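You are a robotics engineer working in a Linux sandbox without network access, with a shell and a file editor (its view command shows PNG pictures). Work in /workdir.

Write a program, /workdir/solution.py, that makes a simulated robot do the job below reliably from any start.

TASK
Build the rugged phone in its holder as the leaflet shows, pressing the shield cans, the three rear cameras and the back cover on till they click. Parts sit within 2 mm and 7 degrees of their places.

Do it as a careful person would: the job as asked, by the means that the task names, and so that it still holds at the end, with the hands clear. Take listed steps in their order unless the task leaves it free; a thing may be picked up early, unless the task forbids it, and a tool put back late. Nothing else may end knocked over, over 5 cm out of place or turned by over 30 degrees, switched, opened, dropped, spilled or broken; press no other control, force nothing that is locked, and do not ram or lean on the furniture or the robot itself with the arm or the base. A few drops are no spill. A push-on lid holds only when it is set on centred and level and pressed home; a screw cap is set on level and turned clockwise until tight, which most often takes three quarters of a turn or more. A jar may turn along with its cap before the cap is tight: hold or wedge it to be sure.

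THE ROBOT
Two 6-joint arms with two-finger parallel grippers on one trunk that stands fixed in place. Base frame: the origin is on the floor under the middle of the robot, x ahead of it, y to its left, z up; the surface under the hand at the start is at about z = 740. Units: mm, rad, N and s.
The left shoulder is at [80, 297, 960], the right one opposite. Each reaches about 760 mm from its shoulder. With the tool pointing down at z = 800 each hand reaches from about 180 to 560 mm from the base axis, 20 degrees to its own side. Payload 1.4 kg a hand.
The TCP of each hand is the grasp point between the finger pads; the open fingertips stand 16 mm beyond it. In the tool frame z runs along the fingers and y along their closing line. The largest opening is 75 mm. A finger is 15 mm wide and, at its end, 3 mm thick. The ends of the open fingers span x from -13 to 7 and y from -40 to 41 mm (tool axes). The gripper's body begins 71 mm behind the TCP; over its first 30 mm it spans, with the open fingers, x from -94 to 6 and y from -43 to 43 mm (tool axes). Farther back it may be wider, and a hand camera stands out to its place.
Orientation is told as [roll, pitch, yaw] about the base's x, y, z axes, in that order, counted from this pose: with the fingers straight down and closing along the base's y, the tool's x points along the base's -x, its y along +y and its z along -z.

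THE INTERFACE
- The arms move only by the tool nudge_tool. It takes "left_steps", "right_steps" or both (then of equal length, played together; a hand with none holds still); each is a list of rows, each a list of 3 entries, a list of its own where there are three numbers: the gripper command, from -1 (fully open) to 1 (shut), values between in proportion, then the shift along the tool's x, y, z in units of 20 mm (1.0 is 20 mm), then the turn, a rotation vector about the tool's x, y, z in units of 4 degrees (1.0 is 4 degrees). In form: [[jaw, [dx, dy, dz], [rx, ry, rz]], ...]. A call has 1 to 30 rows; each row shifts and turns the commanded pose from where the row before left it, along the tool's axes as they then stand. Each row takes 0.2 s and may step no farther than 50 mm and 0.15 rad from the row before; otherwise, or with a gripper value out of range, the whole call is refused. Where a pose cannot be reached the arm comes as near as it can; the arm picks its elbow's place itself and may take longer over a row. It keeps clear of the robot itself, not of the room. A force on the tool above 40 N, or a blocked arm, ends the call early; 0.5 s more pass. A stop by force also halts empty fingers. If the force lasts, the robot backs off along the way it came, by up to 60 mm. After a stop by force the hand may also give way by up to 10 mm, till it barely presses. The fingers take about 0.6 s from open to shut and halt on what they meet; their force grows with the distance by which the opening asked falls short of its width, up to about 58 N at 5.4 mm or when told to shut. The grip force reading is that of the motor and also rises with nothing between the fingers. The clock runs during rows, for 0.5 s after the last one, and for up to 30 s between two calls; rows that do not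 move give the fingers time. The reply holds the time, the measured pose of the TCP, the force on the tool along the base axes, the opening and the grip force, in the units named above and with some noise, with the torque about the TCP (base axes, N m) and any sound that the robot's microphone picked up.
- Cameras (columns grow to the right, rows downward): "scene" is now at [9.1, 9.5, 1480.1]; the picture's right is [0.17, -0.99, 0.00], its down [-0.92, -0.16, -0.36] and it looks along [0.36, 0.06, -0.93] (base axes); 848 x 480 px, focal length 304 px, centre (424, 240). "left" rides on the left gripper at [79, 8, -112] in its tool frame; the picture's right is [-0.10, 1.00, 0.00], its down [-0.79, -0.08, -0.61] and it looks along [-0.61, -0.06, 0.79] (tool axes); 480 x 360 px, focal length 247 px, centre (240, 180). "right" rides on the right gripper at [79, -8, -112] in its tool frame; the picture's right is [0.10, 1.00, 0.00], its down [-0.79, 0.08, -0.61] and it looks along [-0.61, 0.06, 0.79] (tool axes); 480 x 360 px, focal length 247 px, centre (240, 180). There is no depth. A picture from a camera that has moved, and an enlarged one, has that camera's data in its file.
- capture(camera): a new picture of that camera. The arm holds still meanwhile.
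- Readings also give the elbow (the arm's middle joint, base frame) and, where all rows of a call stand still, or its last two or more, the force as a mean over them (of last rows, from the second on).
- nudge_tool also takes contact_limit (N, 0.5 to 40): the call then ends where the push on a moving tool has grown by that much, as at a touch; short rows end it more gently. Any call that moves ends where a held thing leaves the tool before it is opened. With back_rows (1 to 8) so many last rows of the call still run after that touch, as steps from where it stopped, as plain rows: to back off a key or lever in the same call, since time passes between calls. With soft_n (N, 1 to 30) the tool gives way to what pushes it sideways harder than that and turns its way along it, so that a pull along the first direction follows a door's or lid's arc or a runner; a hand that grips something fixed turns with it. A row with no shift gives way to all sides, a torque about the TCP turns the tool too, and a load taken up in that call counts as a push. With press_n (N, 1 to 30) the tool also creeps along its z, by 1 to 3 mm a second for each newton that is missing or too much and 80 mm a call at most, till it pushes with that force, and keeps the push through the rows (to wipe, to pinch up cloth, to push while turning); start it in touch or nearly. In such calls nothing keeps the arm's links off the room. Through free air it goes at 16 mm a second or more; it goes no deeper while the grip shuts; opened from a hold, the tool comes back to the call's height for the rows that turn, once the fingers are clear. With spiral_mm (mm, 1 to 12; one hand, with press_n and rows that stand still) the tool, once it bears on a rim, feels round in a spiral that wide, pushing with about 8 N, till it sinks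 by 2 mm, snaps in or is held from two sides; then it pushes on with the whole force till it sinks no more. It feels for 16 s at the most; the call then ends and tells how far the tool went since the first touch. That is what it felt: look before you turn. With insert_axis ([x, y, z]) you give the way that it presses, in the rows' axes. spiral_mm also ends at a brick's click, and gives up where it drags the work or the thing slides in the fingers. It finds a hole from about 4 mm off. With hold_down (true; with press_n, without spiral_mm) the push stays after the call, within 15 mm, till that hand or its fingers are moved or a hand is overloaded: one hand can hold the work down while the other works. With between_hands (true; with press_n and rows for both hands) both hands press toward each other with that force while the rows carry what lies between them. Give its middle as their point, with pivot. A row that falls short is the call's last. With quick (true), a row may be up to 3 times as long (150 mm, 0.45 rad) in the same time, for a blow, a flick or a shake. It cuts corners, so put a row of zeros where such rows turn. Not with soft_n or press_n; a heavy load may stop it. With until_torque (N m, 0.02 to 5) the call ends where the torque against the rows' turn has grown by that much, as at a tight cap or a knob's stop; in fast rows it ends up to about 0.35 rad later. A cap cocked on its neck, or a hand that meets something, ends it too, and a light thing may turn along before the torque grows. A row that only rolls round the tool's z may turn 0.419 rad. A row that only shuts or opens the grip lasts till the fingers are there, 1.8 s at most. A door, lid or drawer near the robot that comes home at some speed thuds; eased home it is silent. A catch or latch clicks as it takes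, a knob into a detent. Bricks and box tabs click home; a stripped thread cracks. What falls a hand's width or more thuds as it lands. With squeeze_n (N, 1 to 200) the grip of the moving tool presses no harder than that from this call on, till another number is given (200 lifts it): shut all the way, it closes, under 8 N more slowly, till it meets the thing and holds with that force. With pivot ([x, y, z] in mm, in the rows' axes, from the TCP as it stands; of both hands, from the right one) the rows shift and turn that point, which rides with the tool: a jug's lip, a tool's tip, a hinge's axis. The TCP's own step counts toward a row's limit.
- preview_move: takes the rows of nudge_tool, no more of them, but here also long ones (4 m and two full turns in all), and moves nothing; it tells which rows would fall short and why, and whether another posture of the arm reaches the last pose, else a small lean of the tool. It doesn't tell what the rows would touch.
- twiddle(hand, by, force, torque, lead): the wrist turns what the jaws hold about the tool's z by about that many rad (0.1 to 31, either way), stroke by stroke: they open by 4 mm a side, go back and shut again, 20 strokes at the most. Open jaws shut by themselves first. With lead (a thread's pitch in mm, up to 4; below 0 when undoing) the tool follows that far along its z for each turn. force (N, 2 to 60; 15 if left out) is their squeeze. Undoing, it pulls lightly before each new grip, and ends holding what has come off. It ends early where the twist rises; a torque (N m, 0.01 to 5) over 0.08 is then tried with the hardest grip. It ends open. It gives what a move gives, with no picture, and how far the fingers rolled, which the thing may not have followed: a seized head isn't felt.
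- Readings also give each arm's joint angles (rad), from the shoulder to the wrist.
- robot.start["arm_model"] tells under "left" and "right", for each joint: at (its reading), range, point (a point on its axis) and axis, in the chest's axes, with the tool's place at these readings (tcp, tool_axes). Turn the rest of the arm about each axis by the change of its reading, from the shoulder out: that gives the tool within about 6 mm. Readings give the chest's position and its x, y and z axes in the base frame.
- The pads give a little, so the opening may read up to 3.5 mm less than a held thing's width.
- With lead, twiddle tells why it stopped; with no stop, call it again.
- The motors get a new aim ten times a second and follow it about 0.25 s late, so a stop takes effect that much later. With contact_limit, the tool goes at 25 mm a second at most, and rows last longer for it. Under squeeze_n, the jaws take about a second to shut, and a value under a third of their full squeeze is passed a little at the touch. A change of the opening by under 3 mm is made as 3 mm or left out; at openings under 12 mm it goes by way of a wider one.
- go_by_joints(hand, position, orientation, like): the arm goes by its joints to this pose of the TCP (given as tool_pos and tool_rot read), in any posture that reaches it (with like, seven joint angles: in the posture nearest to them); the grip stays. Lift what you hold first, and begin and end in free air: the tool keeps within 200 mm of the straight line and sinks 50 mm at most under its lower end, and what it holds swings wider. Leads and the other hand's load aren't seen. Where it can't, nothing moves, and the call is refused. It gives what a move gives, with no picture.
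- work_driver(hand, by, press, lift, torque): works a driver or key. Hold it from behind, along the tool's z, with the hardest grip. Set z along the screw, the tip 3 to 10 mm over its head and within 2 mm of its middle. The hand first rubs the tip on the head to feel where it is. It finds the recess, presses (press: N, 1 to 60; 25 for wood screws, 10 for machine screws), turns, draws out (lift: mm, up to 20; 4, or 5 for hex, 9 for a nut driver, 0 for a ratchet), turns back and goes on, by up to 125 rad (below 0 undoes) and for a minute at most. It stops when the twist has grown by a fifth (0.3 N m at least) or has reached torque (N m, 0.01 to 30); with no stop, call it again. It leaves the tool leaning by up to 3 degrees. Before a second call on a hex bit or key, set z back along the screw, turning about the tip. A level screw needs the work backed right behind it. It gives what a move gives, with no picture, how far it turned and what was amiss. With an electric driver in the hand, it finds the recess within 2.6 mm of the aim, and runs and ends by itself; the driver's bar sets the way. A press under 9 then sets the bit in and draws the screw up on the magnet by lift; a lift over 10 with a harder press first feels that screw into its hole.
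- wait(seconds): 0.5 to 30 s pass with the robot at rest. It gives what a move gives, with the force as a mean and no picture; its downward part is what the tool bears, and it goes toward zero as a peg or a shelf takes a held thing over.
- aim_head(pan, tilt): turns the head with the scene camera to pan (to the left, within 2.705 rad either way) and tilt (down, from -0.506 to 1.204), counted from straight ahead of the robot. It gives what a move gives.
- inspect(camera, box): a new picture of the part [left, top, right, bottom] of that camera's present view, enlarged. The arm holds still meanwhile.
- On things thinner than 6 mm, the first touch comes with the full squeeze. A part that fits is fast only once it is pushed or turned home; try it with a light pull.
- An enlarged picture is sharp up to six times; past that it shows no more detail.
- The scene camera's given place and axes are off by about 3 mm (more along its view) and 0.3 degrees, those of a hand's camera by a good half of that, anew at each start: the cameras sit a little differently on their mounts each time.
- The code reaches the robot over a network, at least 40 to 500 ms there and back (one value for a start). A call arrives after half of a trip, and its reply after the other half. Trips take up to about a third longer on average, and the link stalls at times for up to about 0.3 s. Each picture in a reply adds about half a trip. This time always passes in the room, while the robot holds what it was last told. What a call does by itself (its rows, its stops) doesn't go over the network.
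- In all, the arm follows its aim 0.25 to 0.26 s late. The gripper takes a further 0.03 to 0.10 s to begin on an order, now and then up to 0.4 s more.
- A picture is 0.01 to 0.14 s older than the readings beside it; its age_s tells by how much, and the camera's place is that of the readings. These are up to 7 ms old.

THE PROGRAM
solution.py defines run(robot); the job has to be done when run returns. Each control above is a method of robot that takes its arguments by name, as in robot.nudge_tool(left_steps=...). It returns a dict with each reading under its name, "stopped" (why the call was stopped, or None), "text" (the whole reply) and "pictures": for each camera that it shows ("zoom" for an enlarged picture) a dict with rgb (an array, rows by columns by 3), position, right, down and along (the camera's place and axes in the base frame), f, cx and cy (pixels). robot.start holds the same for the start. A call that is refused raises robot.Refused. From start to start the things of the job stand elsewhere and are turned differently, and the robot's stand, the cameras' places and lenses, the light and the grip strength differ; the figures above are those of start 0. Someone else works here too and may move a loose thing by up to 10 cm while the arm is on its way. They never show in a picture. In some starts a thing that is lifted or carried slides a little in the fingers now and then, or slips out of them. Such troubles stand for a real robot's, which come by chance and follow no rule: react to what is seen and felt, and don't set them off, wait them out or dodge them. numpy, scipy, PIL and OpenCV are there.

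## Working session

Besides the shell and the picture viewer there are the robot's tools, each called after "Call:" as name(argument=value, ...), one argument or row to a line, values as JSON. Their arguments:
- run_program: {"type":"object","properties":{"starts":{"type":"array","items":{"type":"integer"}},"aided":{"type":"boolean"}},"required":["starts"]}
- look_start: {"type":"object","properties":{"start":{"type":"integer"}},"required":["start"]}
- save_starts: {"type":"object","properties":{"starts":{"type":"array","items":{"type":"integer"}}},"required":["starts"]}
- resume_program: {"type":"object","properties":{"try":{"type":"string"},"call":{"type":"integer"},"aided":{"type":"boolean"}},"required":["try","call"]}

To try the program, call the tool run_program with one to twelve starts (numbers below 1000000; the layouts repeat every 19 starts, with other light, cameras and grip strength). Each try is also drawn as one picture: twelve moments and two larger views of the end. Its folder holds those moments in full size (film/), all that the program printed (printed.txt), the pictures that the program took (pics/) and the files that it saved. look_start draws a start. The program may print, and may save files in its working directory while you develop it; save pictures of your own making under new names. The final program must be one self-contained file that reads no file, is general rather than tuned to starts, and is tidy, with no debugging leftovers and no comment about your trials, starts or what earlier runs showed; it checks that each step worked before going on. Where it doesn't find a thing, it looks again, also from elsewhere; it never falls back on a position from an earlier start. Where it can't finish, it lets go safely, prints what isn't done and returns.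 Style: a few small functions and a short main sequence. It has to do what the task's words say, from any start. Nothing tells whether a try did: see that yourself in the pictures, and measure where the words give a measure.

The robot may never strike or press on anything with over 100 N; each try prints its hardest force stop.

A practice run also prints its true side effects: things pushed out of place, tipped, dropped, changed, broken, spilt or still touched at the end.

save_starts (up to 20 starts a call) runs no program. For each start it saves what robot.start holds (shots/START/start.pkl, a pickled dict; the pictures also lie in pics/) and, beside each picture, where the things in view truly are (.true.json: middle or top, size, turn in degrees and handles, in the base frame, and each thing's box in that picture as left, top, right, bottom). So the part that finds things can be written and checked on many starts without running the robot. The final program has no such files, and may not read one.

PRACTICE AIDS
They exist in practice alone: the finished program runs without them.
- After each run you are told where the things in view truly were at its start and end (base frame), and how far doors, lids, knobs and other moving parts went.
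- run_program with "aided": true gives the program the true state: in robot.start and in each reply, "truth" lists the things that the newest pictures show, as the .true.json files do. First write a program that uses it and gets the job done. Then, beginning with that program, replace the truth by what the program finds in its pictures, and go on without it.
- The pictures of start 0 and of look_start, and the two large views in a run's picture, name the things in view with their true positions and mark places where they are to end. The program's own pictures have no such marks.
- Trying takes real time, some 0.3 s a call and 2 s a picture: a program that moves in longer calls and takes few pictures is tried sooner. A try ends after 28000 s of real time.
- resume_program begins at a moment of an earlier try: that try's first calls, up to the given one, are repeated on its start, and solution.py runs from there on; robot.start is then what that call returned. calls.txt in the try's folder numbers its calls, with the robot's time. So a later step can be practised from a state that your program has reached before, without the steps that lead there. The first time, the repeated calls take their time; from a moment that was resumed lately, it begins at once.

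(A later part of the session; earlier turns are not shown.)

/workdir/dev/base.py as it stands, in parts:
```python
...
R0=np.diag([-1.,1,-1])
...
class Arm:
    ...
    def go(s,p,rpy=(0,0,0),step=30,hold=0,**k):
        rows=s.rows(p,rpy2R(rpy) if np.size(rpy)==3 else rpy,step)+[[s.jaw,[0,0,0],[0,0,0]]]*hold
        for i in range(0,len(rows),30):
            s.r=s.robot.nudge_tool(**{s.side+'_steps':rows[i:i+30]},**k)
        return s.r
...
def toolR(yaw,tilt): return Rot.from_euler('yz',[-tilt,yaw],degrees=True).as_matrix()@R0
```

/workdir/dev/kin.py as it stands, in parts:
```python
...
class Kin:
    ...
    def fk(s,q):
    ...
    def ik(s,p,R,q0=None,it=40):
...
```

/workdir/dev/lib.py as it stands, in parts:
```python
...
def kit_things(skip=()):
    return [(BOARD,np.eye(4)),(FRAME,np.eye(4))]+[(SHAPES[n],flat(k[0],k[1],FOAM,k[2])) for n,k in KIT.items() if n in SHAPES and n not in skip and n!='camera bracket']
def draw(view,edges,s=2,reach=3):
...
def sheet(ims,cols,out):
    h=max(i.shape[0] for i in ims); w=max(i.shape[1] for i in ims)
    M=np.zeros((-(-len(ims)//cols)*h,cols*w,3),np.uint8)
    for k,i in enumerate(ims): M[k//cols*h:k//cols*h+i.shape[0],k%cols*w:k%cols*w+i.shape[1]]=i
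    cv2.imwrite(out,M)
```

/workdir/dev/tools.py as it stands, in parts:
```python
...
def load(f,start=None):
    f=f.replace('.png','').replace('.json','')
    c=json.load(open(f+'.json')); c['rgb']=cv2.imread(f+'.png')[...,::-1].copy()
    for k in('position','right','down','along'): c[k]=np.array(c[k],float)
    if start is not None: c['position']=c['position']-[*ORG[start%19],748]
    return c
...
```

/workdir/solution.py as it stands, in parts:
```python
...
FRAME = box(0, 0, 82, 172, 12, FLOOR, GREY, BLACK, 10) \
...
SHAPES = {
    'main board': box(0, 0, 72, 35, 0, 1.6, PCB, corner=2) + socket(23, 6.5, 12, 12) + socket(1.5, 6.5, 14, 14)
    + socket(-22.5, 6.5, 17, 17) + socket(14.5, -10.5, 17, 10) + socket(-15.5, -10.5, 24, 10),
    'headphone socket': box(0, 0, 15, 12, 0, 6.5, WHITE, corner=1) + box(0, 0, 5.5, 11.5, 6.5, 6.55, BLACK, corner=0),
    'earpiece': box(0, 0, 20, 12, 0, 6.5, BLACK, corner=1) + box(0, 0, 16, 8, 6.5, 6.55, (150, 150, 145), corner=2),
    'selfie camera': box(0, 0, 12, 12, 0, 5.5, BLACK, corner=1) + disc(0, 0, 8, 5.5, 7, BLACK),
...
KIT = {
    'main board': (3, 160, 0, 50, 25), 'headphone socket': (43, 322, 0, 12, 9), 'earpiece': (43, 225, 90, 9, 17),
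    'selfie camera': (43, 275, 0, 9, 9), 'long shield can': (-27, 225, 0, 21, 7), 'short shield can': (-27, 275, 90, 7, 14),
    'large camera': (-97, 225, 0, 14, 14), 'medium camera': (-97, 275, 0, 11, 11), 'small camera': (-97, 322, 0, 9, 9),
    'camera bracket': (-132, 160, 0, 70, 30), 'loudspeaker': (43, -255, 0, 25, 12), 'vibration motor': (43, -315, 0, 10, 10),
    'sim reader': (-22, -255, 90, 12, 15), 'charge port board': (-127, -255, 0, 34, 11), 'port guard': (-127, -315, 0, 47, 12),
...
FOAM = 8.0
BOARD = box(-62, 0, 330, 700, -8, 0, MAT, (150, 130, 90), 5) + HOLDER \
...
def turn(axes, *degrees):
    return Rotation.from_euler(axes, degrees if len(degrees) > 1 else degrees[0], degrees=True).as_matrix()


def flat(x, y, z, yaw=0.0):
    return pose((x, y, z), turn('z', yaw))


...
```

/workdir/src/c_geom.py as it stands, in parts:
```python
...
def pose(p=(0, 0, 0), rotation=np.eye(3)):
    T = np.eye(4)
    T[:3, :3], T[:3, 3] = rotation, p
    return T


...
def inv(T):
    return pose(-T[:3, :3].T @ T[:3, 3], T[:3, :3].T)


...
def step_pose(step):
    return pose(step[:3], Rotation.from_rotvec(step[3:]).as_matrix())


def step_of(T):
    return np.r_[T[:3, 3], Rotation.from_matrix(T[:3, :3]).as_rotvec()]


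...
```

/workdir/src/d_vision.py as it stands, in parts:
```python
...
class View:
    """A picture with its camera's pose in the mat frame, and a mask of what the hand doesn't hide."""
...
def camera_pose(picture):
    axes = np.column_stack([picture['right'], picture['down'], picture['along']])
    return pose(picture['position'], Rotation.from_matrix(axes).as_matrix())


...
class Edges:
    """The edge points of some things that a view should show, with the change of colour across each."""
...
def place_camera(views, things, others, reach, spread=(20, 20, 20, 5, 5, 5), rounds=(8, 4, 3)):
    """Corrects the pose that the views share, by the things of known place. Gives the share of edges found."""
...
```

```bash
cd /workdir; cat dev/e4.py dev/t1.py dev/tools.py dev/reach.py; python3 -c "
import pickle,numpy as np
s=pickle.load(open('shots/0/start.pkl','rb'))
print(s.keys()); print(s['arm_model']['left']); print(s['text'][:1500])"
```

```text
def kit_things(skip=()):
    return [(BOARD,np.eye(4)),(FRAME,np.eye(4))]+[(SHAPES[n],flat(k[0],k[1],FOAM,k[2])) for n,k in KIT.items() if n in SHAPES and n not in skip and n!='camera bracket']
def run(robot):
    t={x['name']:x for x in robot.start['truth']}
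    O=np.array(t['earpiece']['centre'])-[43,225,0]; O[2]=748
    W=pose(-O); th=kit_things()
    L=Arm(robot,'left'); R=Arm(robot,'right')
    log=[]
    left=O[1]>50
    A,B=(L,R) if left else (R,L)
    B.go([200,-450 if left else 450,1000])
    A.jaw=0
    names=[n for n,k in KIT.items() if (k[1]>0)==left]
    pts=[(n,KIT[n][0],KIT[n][1]) for n in names]+[('br',t['camera bracket']['centre'][0]-O[0],t['camera bracket']['centre'][1]-O[1])]*int(left)
    pts+=[('ph',x,y) for x,y in ([(0,55),(20,10),(-20,-55)] if left else [(0,-65),(25,-50),(-30,-34),(30,14)])]
    for yaw,tilt in [(0,5),(-80 if left else 80,25),(50 if left else -50,10)]:
        for n,x,y in pts:
            Rt=toolR(yaw,tilt); p=O+[x,y,50]+Rt[:,0]*(-12)
            if O[0]+x<300 and abs(yaw)<70: continue
            A.go(p,Rt,hold=2)
            c=A.cam(); v=View(c,W@camera_pose(c)); v.free[175:]=0
            sh=place_camera([v],th,[],45,rounds=(10,6,4,3))
            u=v.pixels([x,y,12.]); h=90 if n in('main board','battery','charging coil','br','ph','port guard','charge port board') else 45
            u=np.clip(u,[h,h*.75],[480-h,360-h*.75])
            z=A.cam([u[0]-h,u[1]-h*.75,u[0]+h,u[1]+h*.75])
            log.append(dict(n=n,side=A.side,r={k:x for k,x in A.r.items() if k not in('pictures','truth')},c=c,z=z,T=v.T,sh=sh,cmd=pose(A.p,A.R),O=O))
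            print(n,round(sh,2),A.r['stopped'])
    pickle.dump(log,open('log.pkl','wb'))
exec(open('/workdir/dev/lib.py').read())
th=kit_things()
groups=[]
for s in (14,2,18,16):
    vs=[loadview(f,s) for f in sorted(glob.glob(f'runs/007_start{s}/pics/*zoom.png'))]
    T0=vs[0].T; t=time.time()
    sh=place_camera(vs,th,[],40)
    print(s,sh,step_of(inv(T0)@vs[0].T)*[1,1,1,57,57,57],time.time()-t); groups.append(vs)
fs=sorted(glob.glob('runs/008_start13/pics/*.png'))[3:]
for i in range(0,len(fs),7):
    vs=[loadview(f,13) for f in fs[i:i+7]]
    vs[0].free[175:]=0
    T0=vs[0].T; t=time.time()
    sh0=place_camera(vs[:1],th,[],40,rounds=(10,6,4,3)); t1=time.time()-t
    for v in vs: v.T=vs[0].T
    T1=vs[0].T
    sh=place_camera(vs[1:],th,[],0,rounds=(4,3)); vs[0].T=vs[1].T
    print(i,sh0,sh,step_of(inv(T0)@vs[0].T)*[1,1,1,57,57,57],step_of(inv(T1)@vs[0].T)*[1,1,1,57,57,57],t1); groups.append(vs)
pickle.dump([[(v.name,v.T) for v in g] for g in groups],open('dev/groups.pkl','wb'))
sheet([draw(v,[Edges(v,th,grid=True)],s) for v,s in [(groups[1][0],1.1),(groups[1][8],1.1),(groups[4][0],2),(groups[10][0],2)]],2,'v/a.png')
import json,cv2,numpy as np,glob,pickle,os
from scipy.spatial.transform import Rotation as Rot
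ORG={0:(410,86),1:(560,-64),2:(510,-14),3:(410,-14),4:(460,86),5:(460,86),6:(510,-14),7:(460,86),8:(460,36),9:(510,86),10:(410,86),11:(460,-14),12:(560,136),13:(410,86),14:(510,36),15:(510,-14),16:(460,36),17:(510,136),18:(510,86)}
def load(f,start=None):
    f=f.replace('.png','').replace('.json','')
    c=json.load(open(f+'.json')); c['rgb']=cv2.imread(f+'.png')[...,::-1].copy()
    for k in('position','right','down','along'): c[k]=np.array(c[k],float)
    if start is not None: c['position']=c['position']-[*ORG[start%19],748]
    return c
def proj(c,P):
    d=np.asarray(P,float)-c['position']; z=d@c['along']
    return np.stack([c['cx']+c['f']*(d@c['right'])/z,c['cy']+c['f']*(d@c['down'])/z],-1)
def rect(c,z,x0,x1,y0,y1,s=8,grid=5,off=0.5):
    # picture up = +x, left = +y
    xs=np.arange(x1,x0,-1/s)-0.5/s; ys=np.arange(y1,y0,-1/s)-0.5/s
    P=np.stack(np.broadcast_arrays(xs[:,None],ys[None,:],z),-1)
    uv=(proj(c,P)-off).astype(np.float32)
    im=cv2.remap(c['rgb'],uv[...,0],uv[...,1],cv2.INTER_CUBIC)[...,::-1].copy()
    if grid:
        for x in range(int(np.ceil(x0/grid))*grid,int(x1)+1,grid):
            for y in range(int(np.ceil(y0/grid))*grid,int(y1)+1,grid):
                cv2.circle(im,(int((y1-y)*s),int((x1-x)*s)),1,(0,255,0) if x%10 or y%10 else (0,0,255),-1)
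            if x%10==0: cv2.putText(im,str(x),(0,int((x1-x)*s)+4),0,0.4,(0,255,255),1)
        for y in range(int(np.ceil(y0/10))*10,int(y1)+1,10): cv2.putText(im,str(y),(int((y1-y)*s)-10,12),0,0.4,(0,255,255),1)
    return im
import sys; sys.path.insert(0,'dev')
from kin import *; from tools import ORG
st=pickle.load(open('shots/0/start.pkl','rb'))
K={s:Kin(st,s) for s in('left','right')}
# name: src, dst, turn needed (+-90 ok both), allowed dst tool yaw classes (0 = closing along y, 90 = closing along x)
P={'board':((3,160),(0,47.5),0,[0]),'phones':((43,322),(-25.5,73.5),0,[0,90]),'ear':((43,225),(0.5,73.5),90,[0,90]),'selfie':((43,275),(26.5,73.5),0,[0,90]),
'lcan':((-27,225),(-15,37),0,[0,90]),'scan':((-27,275),(17,37),90,[0,90]),'camL':((-97,225),(-22,54),0,[0,90]),'camM':((-97,275),(0,54),0,[0,90]),'camS':((-97,322),(22,54),0,[0,90]),
'spk':((43,-255),(-20.5,-56.5),0,[0,90]),'vib':((43,-315),(5.5,-56.5),0,[0,90]),'sim':((-22,-255),(26.5,-56.5),90,[0,90]),'port':((-127,-255),(0,-73),0,[0,90]),'guard':((-127,-315),(0,-73),0,[0,90]),
'antF':((-12,-315),(32.5,13.5),0,[0,90]),'antN':((-57,-315),(-32,-34),0,[0,90]),'bat':((13,-168),(0,-10),0,[90]),'coil':((-122,-170),(0,-10),0,[0,90]),'cover':((-150,0),(0,0),0,[90])}
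tilts=[0,-10,10,15,20,25,30,35,40,45,50]
def ok(side,xy,yaw,z):
    R=np.array([toolR(yaw,t) for t in tilts]*2)
    tip=np.array([[*xy,z]]*len(tilts)+[[*xy,z+30]]*len(tilts))
    p=tip-R[:,:,2]*14
    q,e=K[side].ik(p,R)
    good=(e<.5)&(q[:,2]>0.55)&((q-K[side].lo).min(1)>.06)&((K[side].hi-q).min(1)>.06)
    return good[:len(tilts)]&good[len(tilts):]
def first(g): 
    i=np.flatnonzero(g); return tilts[i[0]] if len(i) else None
for s in (1,12,2,17,9,14,11,0):
    O=np.array(ORG[s]); print('start',s,O)
    for n,(a,b,turn,cl) in P.items():
        out=[]
        for side in('left','right'):
            for yaw in(0,90,-90):
                if abs(yaw) not in cl: continue
                d=ok(side,O+b,yaw,768)
                if not d.any(): continue
                best=None
                for y0 in ([yaw] if not turn else [yaw-90,yaw+90]):
                    t=first(ok(side,O+a,y0,758)&d)
                    if t is not None and (best is None or t<best): best=t
                out.append(f"{side[0]}{yaw}:{first(d)}/{best}")
        print('  ',n,' '.join(out))
dict_keys(['stopped', 'text', 'clock', 'left_tool_pos', 'left_tool_rot', 'left_force', 'left_wrist_torque', 'left_width', 'left_gripper_force', 'left_joint angles', 'left_elbow', 'right_tool_pos', 'right_tool_rot', 'right_force', 'right_wrist_torque', 'right_width', 'right_gripper_force', 'right_joint angles', 'right_elbow', 'chest position', 'chest axes', 'head pan, tilt', 'pictures', 'arm_model'])
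{'at': [0.12846, 0.02199, 0.0, 1.8326, 1.28247, 1.58005, 0.1227], 'range': [[-2.58309, 3.01942], [-1.53589, 2.05949], [0.0, 0.0], [0.03491, 3.05433], [-1.53589, 1.53589], [0.03491, 3.10669], [-2.05949, 2.05949]], 'point': [[60.0, 300.0, -40.9], [79.8, 297.4, 0.0], [79.8, 297.4, 0.0], [85.6, 296.7, 263.9], [335.5, 264.4, 253.0], [375.0, 259.3, 179.1], [336.0, 264.7, 143.7]], 'axis': [[0.0, 0.0, -1.0], [0.1281, 0.9918, 0.0], [0.0, 0.0, 0.0], [0.1281, 0.9918, 0.0], [0.1281, 0.9918, 0.0], [0.9917, -0.1281, 0.0047], [-0.0058, -0.0086, 0.9999]], 'slides': [False, False, False, False, False, False, False], 'tcp': [292.8, 266.1, 12.4], 'tool_axes': [[-1.0, 0.0059, -0.0058], [0.0058, 0.9999, 0.0086], [0.0058, 0.0086, -0.9999]]}
clock: 0.0
left_tool_pos: [293.0, 265.9, 972.5]
left_tool_rot: [0.009, -0.005, -0.007]
left_force: [0.6, 0.3, -0.4]
left_wrist_torque: [-0.04, -0.01, 0.01]
left_width: 75.0
left_gripper_force: 0.1
left_joint angles: [0.129, 0.023, 0.0, 1.833, 1.283, 1.58, 0.122]
left_elbow: [85.9, 297.0, 1224.1]
right_tool_pos: [266.7, -66.7, 1002.6]
right_tool_rot: [0.003, -0.01, 0.003]
right_force: [-1.2, 0.1, -0.8]
right_wrist_torque: [-0.01, -0.01, 0.02]
right_width: 75.0
right_gripper_force: 0.1
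right_joint angles: [0.752, 0.265, 0.0, 1.431, 1.435, 1.576, 0.749]
right_elbow: [125.0, -239.0, 1215.0]
chest position: [-0.1, 0.0, 959.9]
chest axes: [[1.0, -0.0004, 0.0], [0.0004, 1.0, 0.0], [0.0, 0.0, 1.0]]
head pan, tilt: [0.171, 1.201]
```

View /workdir/start0/pics/000_scene.png

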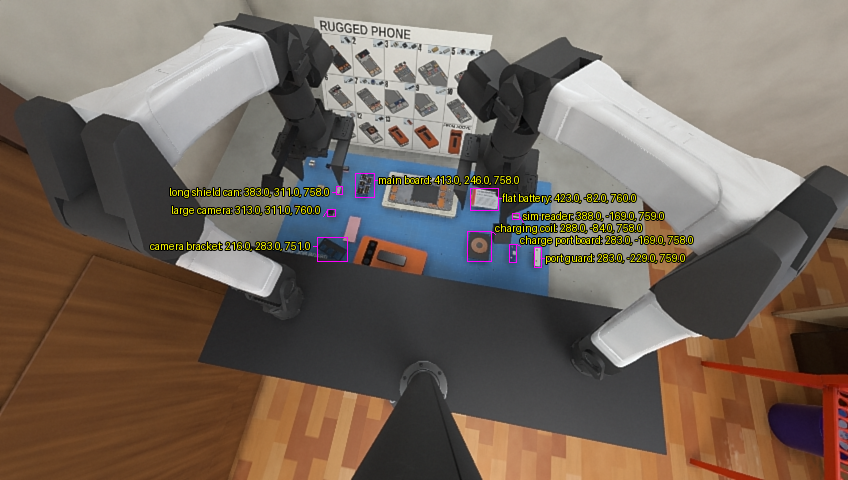

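```bash
cd /workdir; cat > dev/t2.py <<'E'
exec(open('/workdir/dev/lib.py').read())
th=kit_things()
log=pickle.load(open('runs/009_start10/log.pkl','rb'))
for i,l in enumerate(log): print(i,l['n'],round(l['sh'],2),end=' | ')
ims=[]
for i in (0,3,9,10):
    l=log[i]
    v=View(l['c'],l['T']); v.free[175:]=0; z=View(l['z'],l['T'])
    ims+= [draw(v,[Edges(v,th,grid=True)],1),draw(z,[Edges(z,th,grid=True)],1)]
sheet(ims,4,'v/a.png')
E
python3 dev/t2.py
```

```text
0 main board 0.52 | 1 headphone socket 0.8 | 2 earpiece 0.71 | 3 selfie camera 0.28 | 4 long shield can 0.7 | 5 short shield can 0.43 | 6 large camera 0.4 | 7 medium camera 0.73 | 8 small camera 0.6 | 9 ph 0.74 | 10 ph 0.68 | 11 ph 0.77 | 12 main board 0.66 | 13 headphone socket 0.67 | 14 earpiece 0.64 | 15 selfie camera 0.6 | 16 long shield can 0.64 | 17 short shield can 0.65 | 18 large camera 0.69 | 19 medium camera 0.65 | 20 small camera 0.76 | 21 camera bracket 0.35 | 22 br 0.33 | 23 ph 0.63 | 24 ph 0.74 | 25 ph 0.66 | 26 main board 0.77 | 27 headphone socket 0.94 | 28 earpiece 0.84 | 29 selfie camera 0.88 | 30 long shield can 0.72 | 31 short shield can 0.37 | 32 large camera 0.85 | 33 medium camera 0.72 | 34 small camera 0.78 | 35 ph 0.69 | 36 ph 0.7 | 37 ph 0.72 | 
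```

View /workdir/v/a.png

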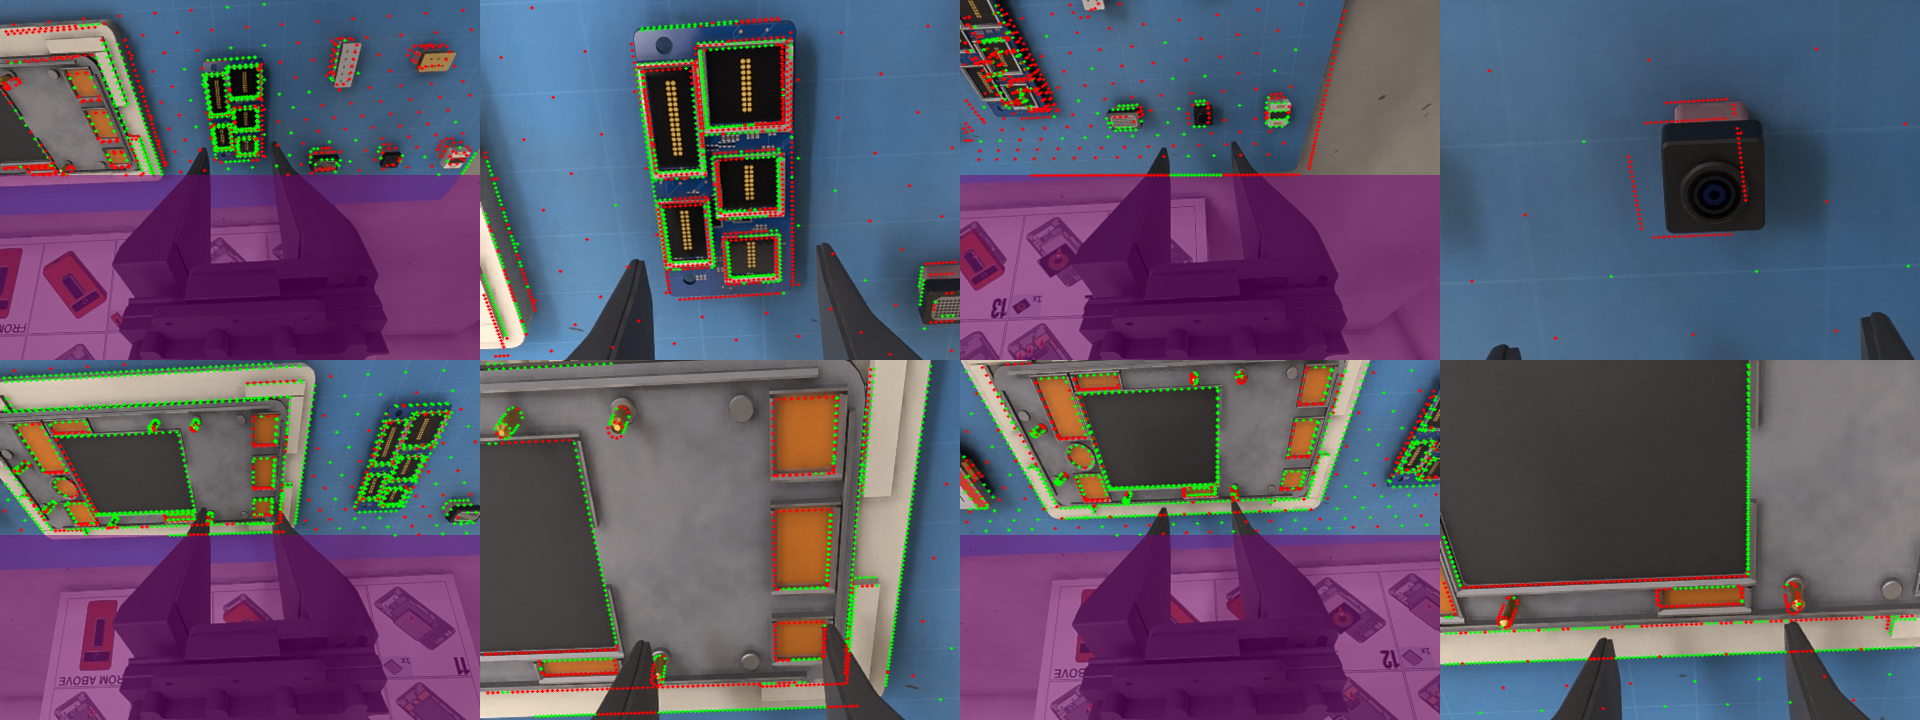

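```bash
cd /workdir; cat > dev/t3.py <<'E'
exec(open('/workdir/dev/lib.py').read())
sys.path.insert(0,'dev'); from kin import Kin,R0
from scipy.optimize import least_squares
th=kit_things()
for s in (10,3):
    log=pickle.load(open(f'runs/009_start{s}/log.pkl','rb'))
    st=pickle.load(open(f'shots/{s}/start.pkl','rb')); side=log[0]['side']; K=Kin(st,side)
    q=np.array([l['r'][side+'_joint angles'] for l in log])[:,[0,1,3,4,5,6]]
    p,R,J=K.fk(q)
    Tr=[pose(l['r'][side+'_tool_pos'],Rotation.from_euler('xyz',l['r'][side+'_tool_rot']).as_matrix()@R0) for l in log]
    d=np.array([step_of(inv(pose(a,b))@T) for a,b,T in zip(p,R,Tr)])*[1,1,1,57,57,57]
    print('fk vs read',d.mean(0),d.std(0))
    d=np.array([step_of(inv(T)@camera_pose(l['c'])) for l,T in zip(log,Tr)])*[1,1,1,57,57,57]
    print('cam in tool',d.mean(0),d.std(0))
    print(q[:3], log[0]['r'][side+'_tool_pos'], log[0]['r'][side+'_tool_rot'],log[0]['c']['f'],log[0]['c']['position'])
    W=pose(-log[0]['O'])
    def pred(x):
        out=[]
        for l,j,T in zip(log,J,Tr):
            g=j[2]/300   # lever of a load at the TCP
            e=j@(x[:6]+np.r_[0,x[12:15],0,0]*g)
            Tt=pose(T[:3,3]+e[:3]+x[15:18],Rotation.from_rotvec(e[3:]).as_matrix()@T[:3,:3])
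            out.append(W@Tt@inv(T)@camera_pose(l['c'])@step_pose(x[6:12]))
        return out
    F=pose((0,-20,150))
    def res(x,raw=False):
        r=np.array([step_of(inv(a@F)@l['T']@F) for a,l in zip(pred(x),log)])*[1,1,1,57,57,57]
        if raw: return r
        return np.r_[(r*[1,1,1,2,2,2]*np.array([l['sh']>.55 for l in log])[:,None]).ravel(),x[:6]/.05,x[6:9]/2,x[9:12]/.003,x[12:15]/.02,x[15:]/2]
    x=np.zeros(18)
    for it in range(2):
        x=least_squares(res,x,loss='soft_l1').x
        for l,T in zip(log,pred(x)):
            v=View(l['c'],T); v.free[175:]=0
            l['sh']=place_camera([v],th,[],0,spread=(3,3,3,1,1,1),rounds=(6,4,3)); l['T']=v.T
    print(np.degrees(x[:6]),x[6:9],np.degrees(x[9:15]),x[15:])
    r=res(x,True); print(r.std(0))
    for l,a in zip(log,r): print(l['n'][:8],round(l['sh'],2),a)
    pickle.dump(log,open(f'dev/log{s}.pkl','wb'))
E
python3 dev/t3.py
```

```text
fk vs read [-0.05  0.07 -0.04 -0.01  0.   -0.02] [0.29 0.27 0.22 0.06 0.06 0.06]
cam in tool [  78.99    8.99 -112.14  -28.3   -31.25   91.31] [1.6  0.53 0.5  0.06 0.04 0.03]
[[ 0.13  0.62  1.74  0.71  1.58  0.13]
 [-0.24  0.8   1.43  0.83  1.55 -0.24]
 [-0.03  0.77  1.5   0.8   1.56 -0.04]] [419.9, 247.0, 800.9] [-0.005, -0.076, -0.005] 246.6 [333.3 257.9 906.6]
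[ 0.33 -1.12  0.55 -0.12  0.73  3.64] [0.62 0.57 0.72] [-0.01 -0.06 -0.08 -0.54 -0.29  0.26] [3.39 0.59 0.11]
[0.59 0.48 0.62 0.22 0.2  0.17]
main boa 0.78 [ 0.4  -0.04 -0.16 -0.   -0.21 -0.26]
headphon 0.81 [-0.93  0.04 -1.05 -0.24  0.22  0.14]
earpiece 0.71 [ 0.94 -0.93 -0.06 -0.36 -0.2  -0.22]
selfie c 0.78 [-1.78 -0.22 -0.29 -0.04  0.53  0.19]
long shi 0.69 [ 0.37 -0.52  0.22  0.26 -0.04 -0.18]
short sh 0.72 [-1.18 -0.33  0.55  0.4   0.44  0.18]
large ca 0.72 [ 0.2  -0.33  0.44  0.03  0.09 -0.16]
medium c 0.74 [-0.55  0.12  0.21  0.01 -0.08  0.06]
small ca 0.59 [-0.23 -0.08  0.56  0.03 -0.23 -0.08]
ph 0.74 [ 0.11 -0.28  0.49 -0.17 -0.15 -0.09]
ph 0.69 [ 0.6  -0.36  0.62  0.02 -0.22 -0.04]
ph 0.77 [ 0.2  -0.62  0.42  0.06  0.16  0.09]
main boa 0.66 [-0.23  0.87  0.66  0.12 -0.37 -0.09]
headphon 0.67 [ 0.08  1.02 -0.24 -0.07  0.08  0.41]
earpiece 0.64 [ 0.   -0.43 -1.32  0.67  0.14 -0.26]
selfie c 0.6 [-0.11  1.14  0.33  0.03 -0.02  0.18]
long shi 0.64 [-0.31 -0.53 -0.98  0.14  0.12 -0.12]
short sh 0.65 [ 0.15  0.4   0.21 -0.15 -0.07  0.19]
large ca 0.7 [ 0.18 -0.28 -0.88  0.21 -0.07 -0.29]
medium c 0.65 [ 0.62  0.17 -0.01 -0.16 -0.17  0.11]
small ca 0.76 [ 0.86 -0.37 -0.26 -0.35 -0.17  0.22]
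camera b 0.7 [ 0.31  0.24 -0.25 -0.33  0.01 -0.38]
br 0.63 [-0.23  1.14  0.07  0.13  0.02 -0.12]
ph 0.63 [-0.11  0.35  0.3   0.39  0.27  0.1 ]
ph 0.74 [-0.04  0.29 -0.63  0.35  0.24  0.07]
ph 0.66 [ 0.13 -0.12  0.13  0.19  0.18  0.09]
main boa 0.77 [-1.   -0.67 -0.92  0.08 -0.22  0.04]
headphon 0.94 [-0.37  0.34 -1.49 -0.05 -0.39 -0.03]
earpiece 0.84 [ 0.83  0.34 -0.26  0.08 -0.17 -0.13]
selfie c 0.88 [-0.44 -0.07 -1.03 -0.11 -0.23 -0.02]
long shi 0.72 [ 0.85 -0.08  0.75 -0.26  0.05 -0.18]
short sh 0.81 [-0.67 -0.17 -0.35 -0.24 -0.13  0.07]
large ca 0.85 [ 0.37  0.19  1.02 -0.01  0.24  0.01]
medium c 0.72 [-0.74 -0.27  0.12 -0.17 -0.    0.2 ]
small ca 0.78 [-0.18  0.21 -0.11 -0.01 -0.16  0.09]
ph 0.69 [ 0.44  0.6   0.67  0.16  0.02 -0.18]
ph 0.7 [ 0.6   0.33  0.63 -0.35 -0.02 -0.21]
ph 0.72 [-0.04 -0.18  0.58 -0.05  0.02 -0.1 ]
fk vs read [ 0.08 -0.01  0.02  0.01  0.01 -0.02] [0.29 0.31 0.23 0.06 0.06 0.07]
cam in tool [  79.     -7.53 -112.06  -30.39  -27.54   80.66] [0.22 0.25 0.2  0.05 0.07 0.05]
[[ 0.07  0.75  1.51  0.8   1.58  0.07]
 [-0.07  0.75  1.51  0.8   1.57 -0.06]
 [ 0.08  0.56  1.86  0.64  1.57  0.08]] [461.9, -269.0, 801.3] [-0.002, -0.082, -0.001] 246.6 [ 374.  -275.8  906.6]
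[ 0.59 -3.48  2.98 -0.84  1.47 -0.67] [ 2.05  0.5  -0.5 ] [-0.03  0.02 -0.01 -1.46  0.11  0.75] [10.45  0.92  0.42]
[0.48 0.72 0.9  0.42 0.28 0.29]
loudspea 0.86 [ 1.04  0.19 -0.7  -0.33  0.29  0.01]
vibratio 0.9 [ 0.36  0.6  -1.02 -0.06  0.14  0.08]
sim read 0.88 [-0.45 -0.56  0.65  0.23  0.09  0.26]
far ante 0.85 [ 0.98  0.95 -0.51  0.02  0.03 -0.05]
near ant 0.88 [ 0.71 -0.14  0.49  0.36  0.18  0.14]
battery 0.81 [-0.28 -0.03  0.37 -0.2  -0.04  0.09]
ph 0.73 [ 0.16 -0.48  0.78 -0.3  -0.3  -0.21]
ph 0.71 [ 0.04 -0.43  0.26 -0.09 -0.41 -0.15]
ph 0.8 [-0.26 -1.87  2.12  0.37 -0.14 -0.2 ]
ph 0.72 [-0.72 -1.24 -0.44 -0.54 -0.73 -0.25]
loudspea 0.86 [ 0.29  1.09  0.14 -0.09 -0.04 -0.36]
vibratio 0.83 [-0.26  1.21 -0.18 -0.49 -0.1  -0.41]
sim read 0.88 [-0.21 -0.41 -0.62 -0.12 -0.13 -0.01]
charge p 0.85 [ 0.14  0.22 -0.09 -0.15  0.13  0.41]
port gua 0.85 [ 0.06  0.86  0.19 -0.66  0.16  0.14]
far ante 0.85 [-0.55 -0.41 -1.76 -0.27 -0.27 -0.14]
near ant 0.85 [-0.06  0.17  0.38 -0.5   0.09 -0.04]
battery 0.81 [-0.34  0.52 -0.52  0.38 -0.22 -0.18]
charging 0.75 [0.31 0.04 0.7  0.66 0.07 0.38]
ph 0.75 [-0.22 -0.1   0.02  0.74 -0.29 -0.51]
ph 0.8 [-0.12  0.19 -0.55  0.72 -0.35 -0.56]
ph 0.7 [-0.04 -1.62  1.5   1.07 -0.27 -0.46]
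ph 0.75 [ 0.06 -0.14 -1.42  0.48 -0.41 -0.71]
loudspea 0.92 [ 0.79  0.03 -1.39  0.02  0.53  0.3 ]
vibratio 0.94 [ 0.31  0.58 -1.28 -0.01  0.59  0.31]
sim read 0.77 [-0.59  0.02  0.82  0.25  0.3   0.26]
far ante 0.92 [ 0.74  0.21 -0.91  0.22  0.39  0.16]
near ant 0.84 [ 0.58 -0.41 -0.3   0.47  0.27  0.07]
battery 0.81 [-0.13  0.69  0.33 -0.06  0.15  0.28]
ph 0.69 [ 0.22  0.1   0.38 -0.19 -0.03  0.11]
ph 0.74 [-0.57  0.09  0.29 -0.42  0.07  0.27]
ph 0.7 [-0.23 -1.45  1.99 -0.35 -0.08  0.02]
ph 0.71 [-0.93  0.18  0.29 -0.48  0.16  0.32]
```

```bash
cd /workdir; cat > dev/t2.py <<'E'
exec(open('/workdir/dev/lib.py').read())
ims=[]
for s,idx in ((10,(9,23,35)),(3,(6,19,20))):
    log=pickle.load(open(f'dev/log{s}.pkl','rb'))
    for i in idx: ims.append(cv2.resize(log[i]['z']['rgb'][...,::-1],None,fx=1.33,fy=1.33,interpolation=cv2.INTER_CUBIC))
sheet(ims,3,'v/a.png')
E
python3 dev/t2.py
```

```text
(no output)
```

View /workdir/v/a.png

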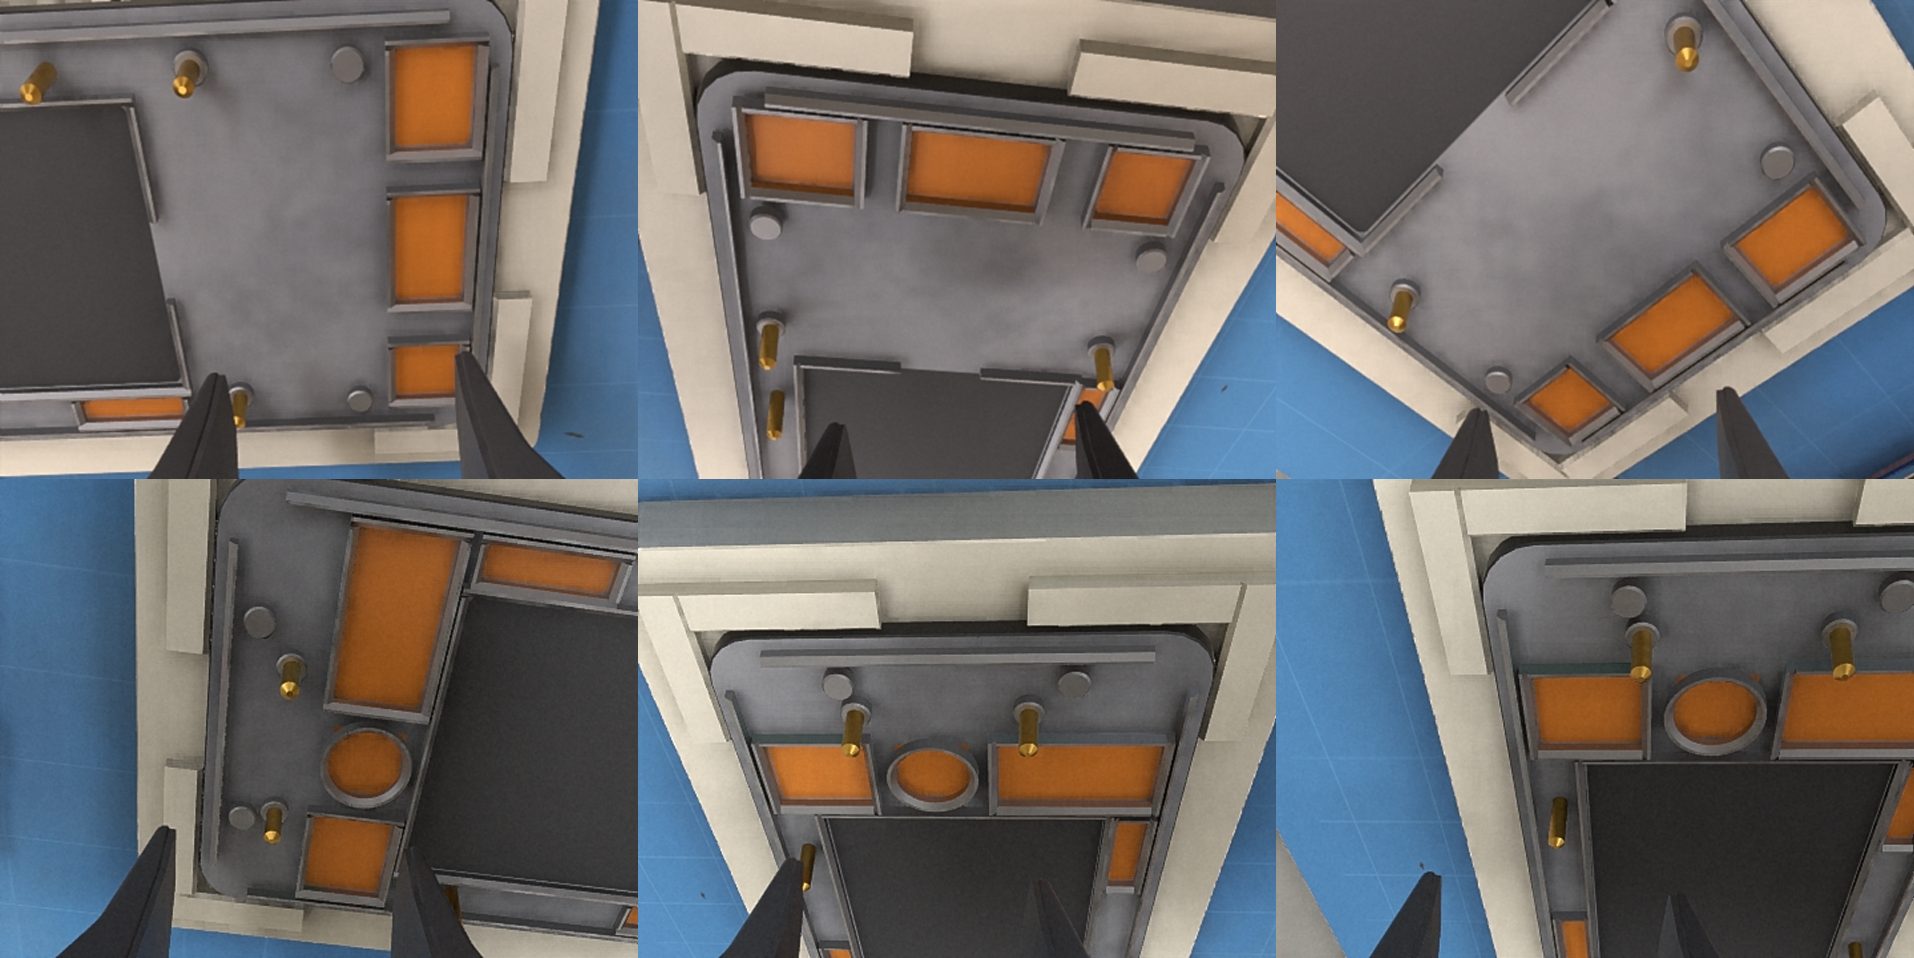

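```bash
cd /workdir; cat > dev/e5.py <<'E'
def kit_things(skip=()):
    return [(BOARD,np.eye(4)),(FRAME,np.eye(4))]+[(SHAPES[n],flat(k[0],k[1],FOAM,k[2])) for n,k in KIT.items() if n in SHAPES and n not in skip and n!='camera bracket']
def run(robot):
    t={x['name']:x for x in robot.start['truth']}
    O=np.array(t['earpiece']['centre'])-[43,225,0]; O[2]=748
    W=pose(-O); th=kit_things()
    L=Arm(robot,'left'); R=Arm(robot,'right')
    log=[]
    left=O[1]>50
    A,B=(L,R) if left else (R,L)
    K=Kin(robot.start,A.side)
    B.go([200,-450 if left else 450,1000])
    A.jaw=0.5
    def shot(tag,**k):
        r=robot.capture(camera=A.side); c=r['pictures'][A.side]
        log.append(dict(n=tag,side=A.side,r={k:x for k,x in r.items() if k not in('pictures','truth')},r0={k:x for k,x in A.r.items() if k not in('pictures','truth')},c=c,cmd=pose(A.p,A.R),O=O,**k))
    Rt=toolR(0,8); p=O+[25,0,75]
    A.go(p,Rt,hold=2)
    q0=K.ik(p,Rt)[0][0]
    tri=lambda k: 2*abs((k/60)%1*2-1)-1
    amp=np.array([.02,.025,.025,.02,.02,.02])
    for k in range(90):
        q=q0+amp*np.array([tri(k+ph) for ph in (0,10,40,20,30,50)])
        pp,RR,_=K.fk(q); A.go(pp[0],RR[0]); shot('fr',q=q)
    for tilt,roll in [(0,0),(-15,0),(10,0),(20,0),(30,0),(40,0),(5,12),(5,-12)]:
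        Rt=toolR(0,tilt)@turn('x',roll)
        A.go(O+[15,-10,60]-Rt[:,2]*16,Rt,hold=1)
        for z in (25,15,5,0,-5):
            A.go(O+[15,-10,z]-Rt[:,2]*16,Rt,step=4,hold=2); shot('touch',tilt=tilt,roll=roll,zc=z)
        A.go(O+[15,-10,60]-Rt[:,2]*16,Rt,step=10)
    pickle.dump(log,open('log.pkl','wb'))
E
cat src/[a-d]_*.py dev/base.py dev/kin.py dev/e5.py > solution.py
```

```text
(no output)
```

Call:
run_program(
  starts=[10,3],
  aided=true,
)

```text
start 10: the program crashed; ended at 0 s after 0 calls; force stops 0; side effects: none; picture: runs/010_start10/film.png
truly, at the start (base frame, mm): earpiece middle [453.0, 311.0, 759.0], turned 0.0 degrees; selfie camera middle [453.0, 361.0, 759.0], turned -90.0 degrees; headphone socket middle [453.0, 408.0, 759.0], turned -90.0 degrees; vibration motor middle [453.0, -229.0, 759.0], turned -90.0 degrees; sim reader middle [388.0, -169.0, 759.0], turned 0.0 degrees; antenna strip middle [398.0, -229.0, 759.0], turned -90.0 degrees; antenna strip middle [353.0, -229.0, 759.0], turned -90.0 degrees; main board middle [413.0, 246.0, 758.0], turned -90.0 degrees; camera bracket middle [209.0, 226.0, 751.0], turned -126.0 degrees; charge port board middle [283.0, -169.0, 758.0], turned -90.0 degrees; port guard middle [283.0, -229.0, 759.0], turned -90.0 degrees; flat battery middle [423.0, -82.0, 760.0], turned -90.0 degrees; charging coil middle [288.0, -84.0, 758.0], turned -90.0 degrees; long shield can middle [383.0, 311.0, 758.0], turned -90.0 degrees; short shield can middle [383.0, 361.0, 758.0], turned 0.0 degrees; large camera middle [313.0, 311.0, 760.0], turned -90.0 degrees
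truly, at the end (base frame, mm): earpiece middle [453.0, 311.0, 759.0], turned 0.0 degrees; selfie camera middle [453.0, 361.0, 759.0], turned -90.0 degrees; headphone socket middle [453.0, 408.0, 759.0], turned -90.0 degrees; vibration motor middle [453.0, -229.0, 759.0], turned -90.0 degrees; sim reader middle [388.0, -169.0, 759.0], turned 0.0 degrees; antenna strip middle [398.0, -229.0, 759.0], turned -90.0 degrees; antenna strip middle [353.0, -229.0, 759.0], turned -90.0 degrees; main board middle [413.0, 246.0, 758.0], turned -90.0 degrees; camera bracket middle [209.0, 226.0, 751.0], turned -126.0 degrees; charge port board middle [283.0, -169.0, 758.0], turned -90.0 degrees; port guard middle [283.0, -229.0, 759.0], turned -90.0 degrees; flat battery middle [423.0, -82.0, 760.0], turned -90.0 degrees; charging coil middle [288.0, -84.0, 758.0], turned -90.0 degrees; long shield can middle [383.0, 311.0, 758.0], turned -90.0 degrees; short shield can middle [383.0, 361.0, 758.0], turned 0.0 degrees; large camera middle [313.0, 311.0, 760.0], turned -90.0 degrees
Traceback (most recent call last):
  File "solution.py", line 418, in run
    W=pose(-O); th=kit_things()
TypeError: pose() missing 1 required positional argument: 'R'

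start 3: the program crashed; ended at 0 s after 0 calls; force stops 0; side effects: none; picture: runs/010_start3/film.png
truly, at the start (base frame, mm): earpiece middle [453.0, 211.0, 759.0], turned 0.0 degrees; selfie camera middle [453.0, 261.0, 759.0], turned -90.0 degrees; headphone socket middle [453.0, 308.0, 759.0], turned -90.0 degrees; loudspeaker middle [453.0, -269.0, 759.0], turned -90.0 degrees; vibration motor middle [453.0, -329.0, 759.0], turned -90.0 degrees; sim reader middle [388.0, -269.0, 759.0], turned 0.0 degrees; antenna strip middle [398.0, -329.0, 759.0], turned -90.0 degrees; antenna strip middle [353.0, -329.0, 759.0], turned -90.0 degrees; main board middle [413.0, 146.0, 758.0], turned -90.0 degrees; camera bracket middle [239.0, 233.0, 751.0], turned 78.0 degrees; charge port board middle [283.0, -269.0, 758.0], turned -90.0 degrees; port guard middle [283.0, -329.0, 759.0], turned -90.0 degrees; flat battery middle [423.0, -182.0, 760.0], turned -90.0 degrees; charging coil middle [288.0, -184.0, 758.0], turned -90.0 degrees; long shield can middle [383.0, 211.0, 758.0], turned -90.0 degrees; short shield can middle [383.0, 261.0, 758.0], turned 0.0 degrees
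truly, at the end (base frame, mm): earpiece middle [453.0, 211.0, 759.0], turned 0.0 degrees; selfie camera middle [453.0, 261.0, 759.0], turned -90.0 degrees; headphone socket middle [453.0, 308.0, 759.0], turned -90.0 degrees; loudspeaker middle [453.0, -269.0, 759.0], turned -90.0 degrees; vibration motor middle [453.0, -329.0, 759.0], turned -90.0 degrees; sim reader middle [388.0, -269.0, 759.0], turned 0.0 degrees; antenna strip middle [398.0, -329.0, 759.0], turned -90.0 degrees; antenna strip middle [353.0, -329.0, 759.0], turned -90.0 degrees; main board middle [413.0, 146.0, 758.0], turned -90.0 degrees; camera bracket middle [239.0, 233.0, 751.0], turned 78.0 degrees; charge port board middle [283.0, -269.0, 758.0], turned -90.0 degrees; port guard middle [283.0, -329.0, 759.0], turned -90.0 degrees; flat battery middle [423.0, -182.0, 760.0], turned -90.0 degrees; charging coil middle [288.0, -184.0, 758.0], turned -90.0 degrees; long shield can middle [383.0, 211.0, 758.0], turned -90.0 degrees; short shield can middle [383.0, 261.0, 758.0], turned 0.0 degrees
Traceback (most recent call last):
  File "solution.py", line 418, in run
    W=pose(-O); th=kit_things()
TypeError: pose() missing 1 required positional argument: 'R'
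```

Call:
run_program(
  starts=[10,3],
  aided=true,
)

```text
start 10: the program ran to its end; ended at 271 s after 278 calls; force stops 0; side effects: none; picture: runs/011_start10/film.png
truly, at the start (base frame, mm): earpiece middle [453.0, 311.0, 759.0], turned 0.0 degrees; selfie camera middle [453.0, 361.0, 759.0], turned -90.0 degrees; headphone socket middle [453.0, 408.0, 759.0], turned -90.0 degrees; vibration motor middle [453.0, -229.0, 759.0], turned -90.0 degrees; sim reader middle [388.0, -169.0, 759.0], turned 0.0 degrees; antenna strip middle [398.0, -229.0, 759.0], turned -90.0 degrees; antenna strip middle [353.0, -229.0, 759.0], turned -90.0 degrees; main board middle [413.0, 246.0, 758.0], turned -90.0 degrees; camera bracket middle [209.0, 226.0, 751.0], turned -126.0 degrees; charge port board middle [283.0, -169.0, 758.0], turned -90.0 degrees; port guard middle [283.0, -229.0, 759.0], turned -90.0 degrees; flat battery middle [423.0, -82.0, 760.0], turned -90.0 degrees; charging coil middle [288.0, -84.0, 758.0], turned -90.0 degrees; long shield can middle [383.0, 311.0, 758.0], turned -90.0 degrees; short shield can middle [383.0, 361.0, 758.0], turned 0.0 degrees; large camera middle [313.0, 311.0, 760.0], turned -90.0 degrees
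truly, at the end (base frame, mm): loudspeaker middle [453.0, -169.0, 759.0], turned -90.0 degrees; sim reader middle [388.0, -169.0, 759.0], turned 0.0 degrees; antenna strip middle [398.0, -229.0, 759.0], turned -90.0 degrees; antenna strip middle [353.0, -229.0, 759.0], turned -90.0 degrees; main board middle [413.0, 246.0, 758.0], turned -90.0 degrees; camera bracket middle [209.0, 226.0, 751.0], turned -126.0 degrees; charge port board middle [283.0, -169.0, 758.0], turned -90.0 degrees; port guard middle [283.0, -229.0, 759.0], turned -90.0 degrees; flat battery middle [423.0, -82.0, 760.0], turned -90.0 degrees; charging coil middle [288.0, -84.0, 758.0], turned -90.0 degrees; rugged back cover middle [268.0, 86.0, 760.0], turned -90.0 degrees; rugged phone frame middle [410.0, 86.0, 767.0], turned -90.0 degrees; phone job board middle [348.0, 86.0, 752.0], turned -90.0 degrees; rugged phone leaflet middle [646.0, 152.0, 873.0], turned -88.0 degrees

start 3: the program ran to its end; ended at 321 s after 278 calls; force stops 0; side effects: none; picture: runs/011_start3/film.png
truly, at the start (base frame, mm): earpiece middle [453.0, 211.0, 759.0], turned 0.0 degrees; selfie camera middle [453.0, 261.0, 759.0], turned -90.0 degrees; headphone socket middle [453.0, 308.0, 759.0], turned -90.0 degrees; loudspeaker middle [453.0, -269.0, 759.0], turned -90.0 degrees; vibration motor middle [453.0, -329.0, 759.0], turned -90.0 degrees; sim reader middle [388.0, -269.0, 759.0], turned 0.0 degrees; antenna strip middle [398.0, -329.0, 759.0], turned -90.0 degrees; antenna strip middle [353.0, -329.0, 759.0], turned -90.0 degrees; main board middle [413.0, 146.0, 758.0], turned -90.0 degrees; camera bracket middle [239.0, 233.0, 751.0], turned 78.0 degrees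; charge port board middle [283.0, -269.0, 758.0], turned -90.0 degrees; port guard middle [283.0, -329.0, 759.0], turned -90.0 degrees; flat battery middle [423.0, -182.0, 760.0], turned -90.0 degrees; charging coil middle [288.0, -184.0, 758.0], turned -90.0 degrees; long shield can middle [383.0, 211.0, 758.0], turned -90.0 degrees; short shield can middle [383.0, 261.0, 758.0], turned 0.0 degrees
truly, at the end (base frame, mm): earpiece middle [453.0, 211.0, 759.0], turned 0.0 degrees; selfie camera middle [453.0, 261.0, 759.0], turned -90.0 degrees; headphone socket middle [453.0, 308.0, 759.0], turned -90.0 degrees; loudspeaker middle [453.0, -269.0, 759.0], turned -90.0 degrees; vibration motor middle [453.0, -329.0, 759.0], turned -90.0 degrees; sim reader middle [388.0, -269.0, 759.0], turned 0.0 degrees; antenna strip middle [398.0, -329.0, 759.0], turned -90.0 degrees; antenna strip middle [353.0, -329.0, 759.0], turned -90.0 degrees; main board middle [413.0, 146.0, 758.0], turned -90.0 degrees; camera bracket middle [239.0, 233.0, 751.0], turned 78.0 degrees; charge port board middle [283.0, -269.0, 758.0], turned -90.0 degrees; port guard middle [283.0, -329.0, 759.0], turned -90.0 degrees; flat battery middle [423.0, -182.0, 760.0], turned -90.0 degrees; charging coil middle [288.0, -184.0, 758.0], turned -90.0 degrees; long shield can middle [383.0, 211.0, 758.0], turned -90.0 degrees; short shield can middle [383.0, 261.0, 758.0], turned 0.0 degrees
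```

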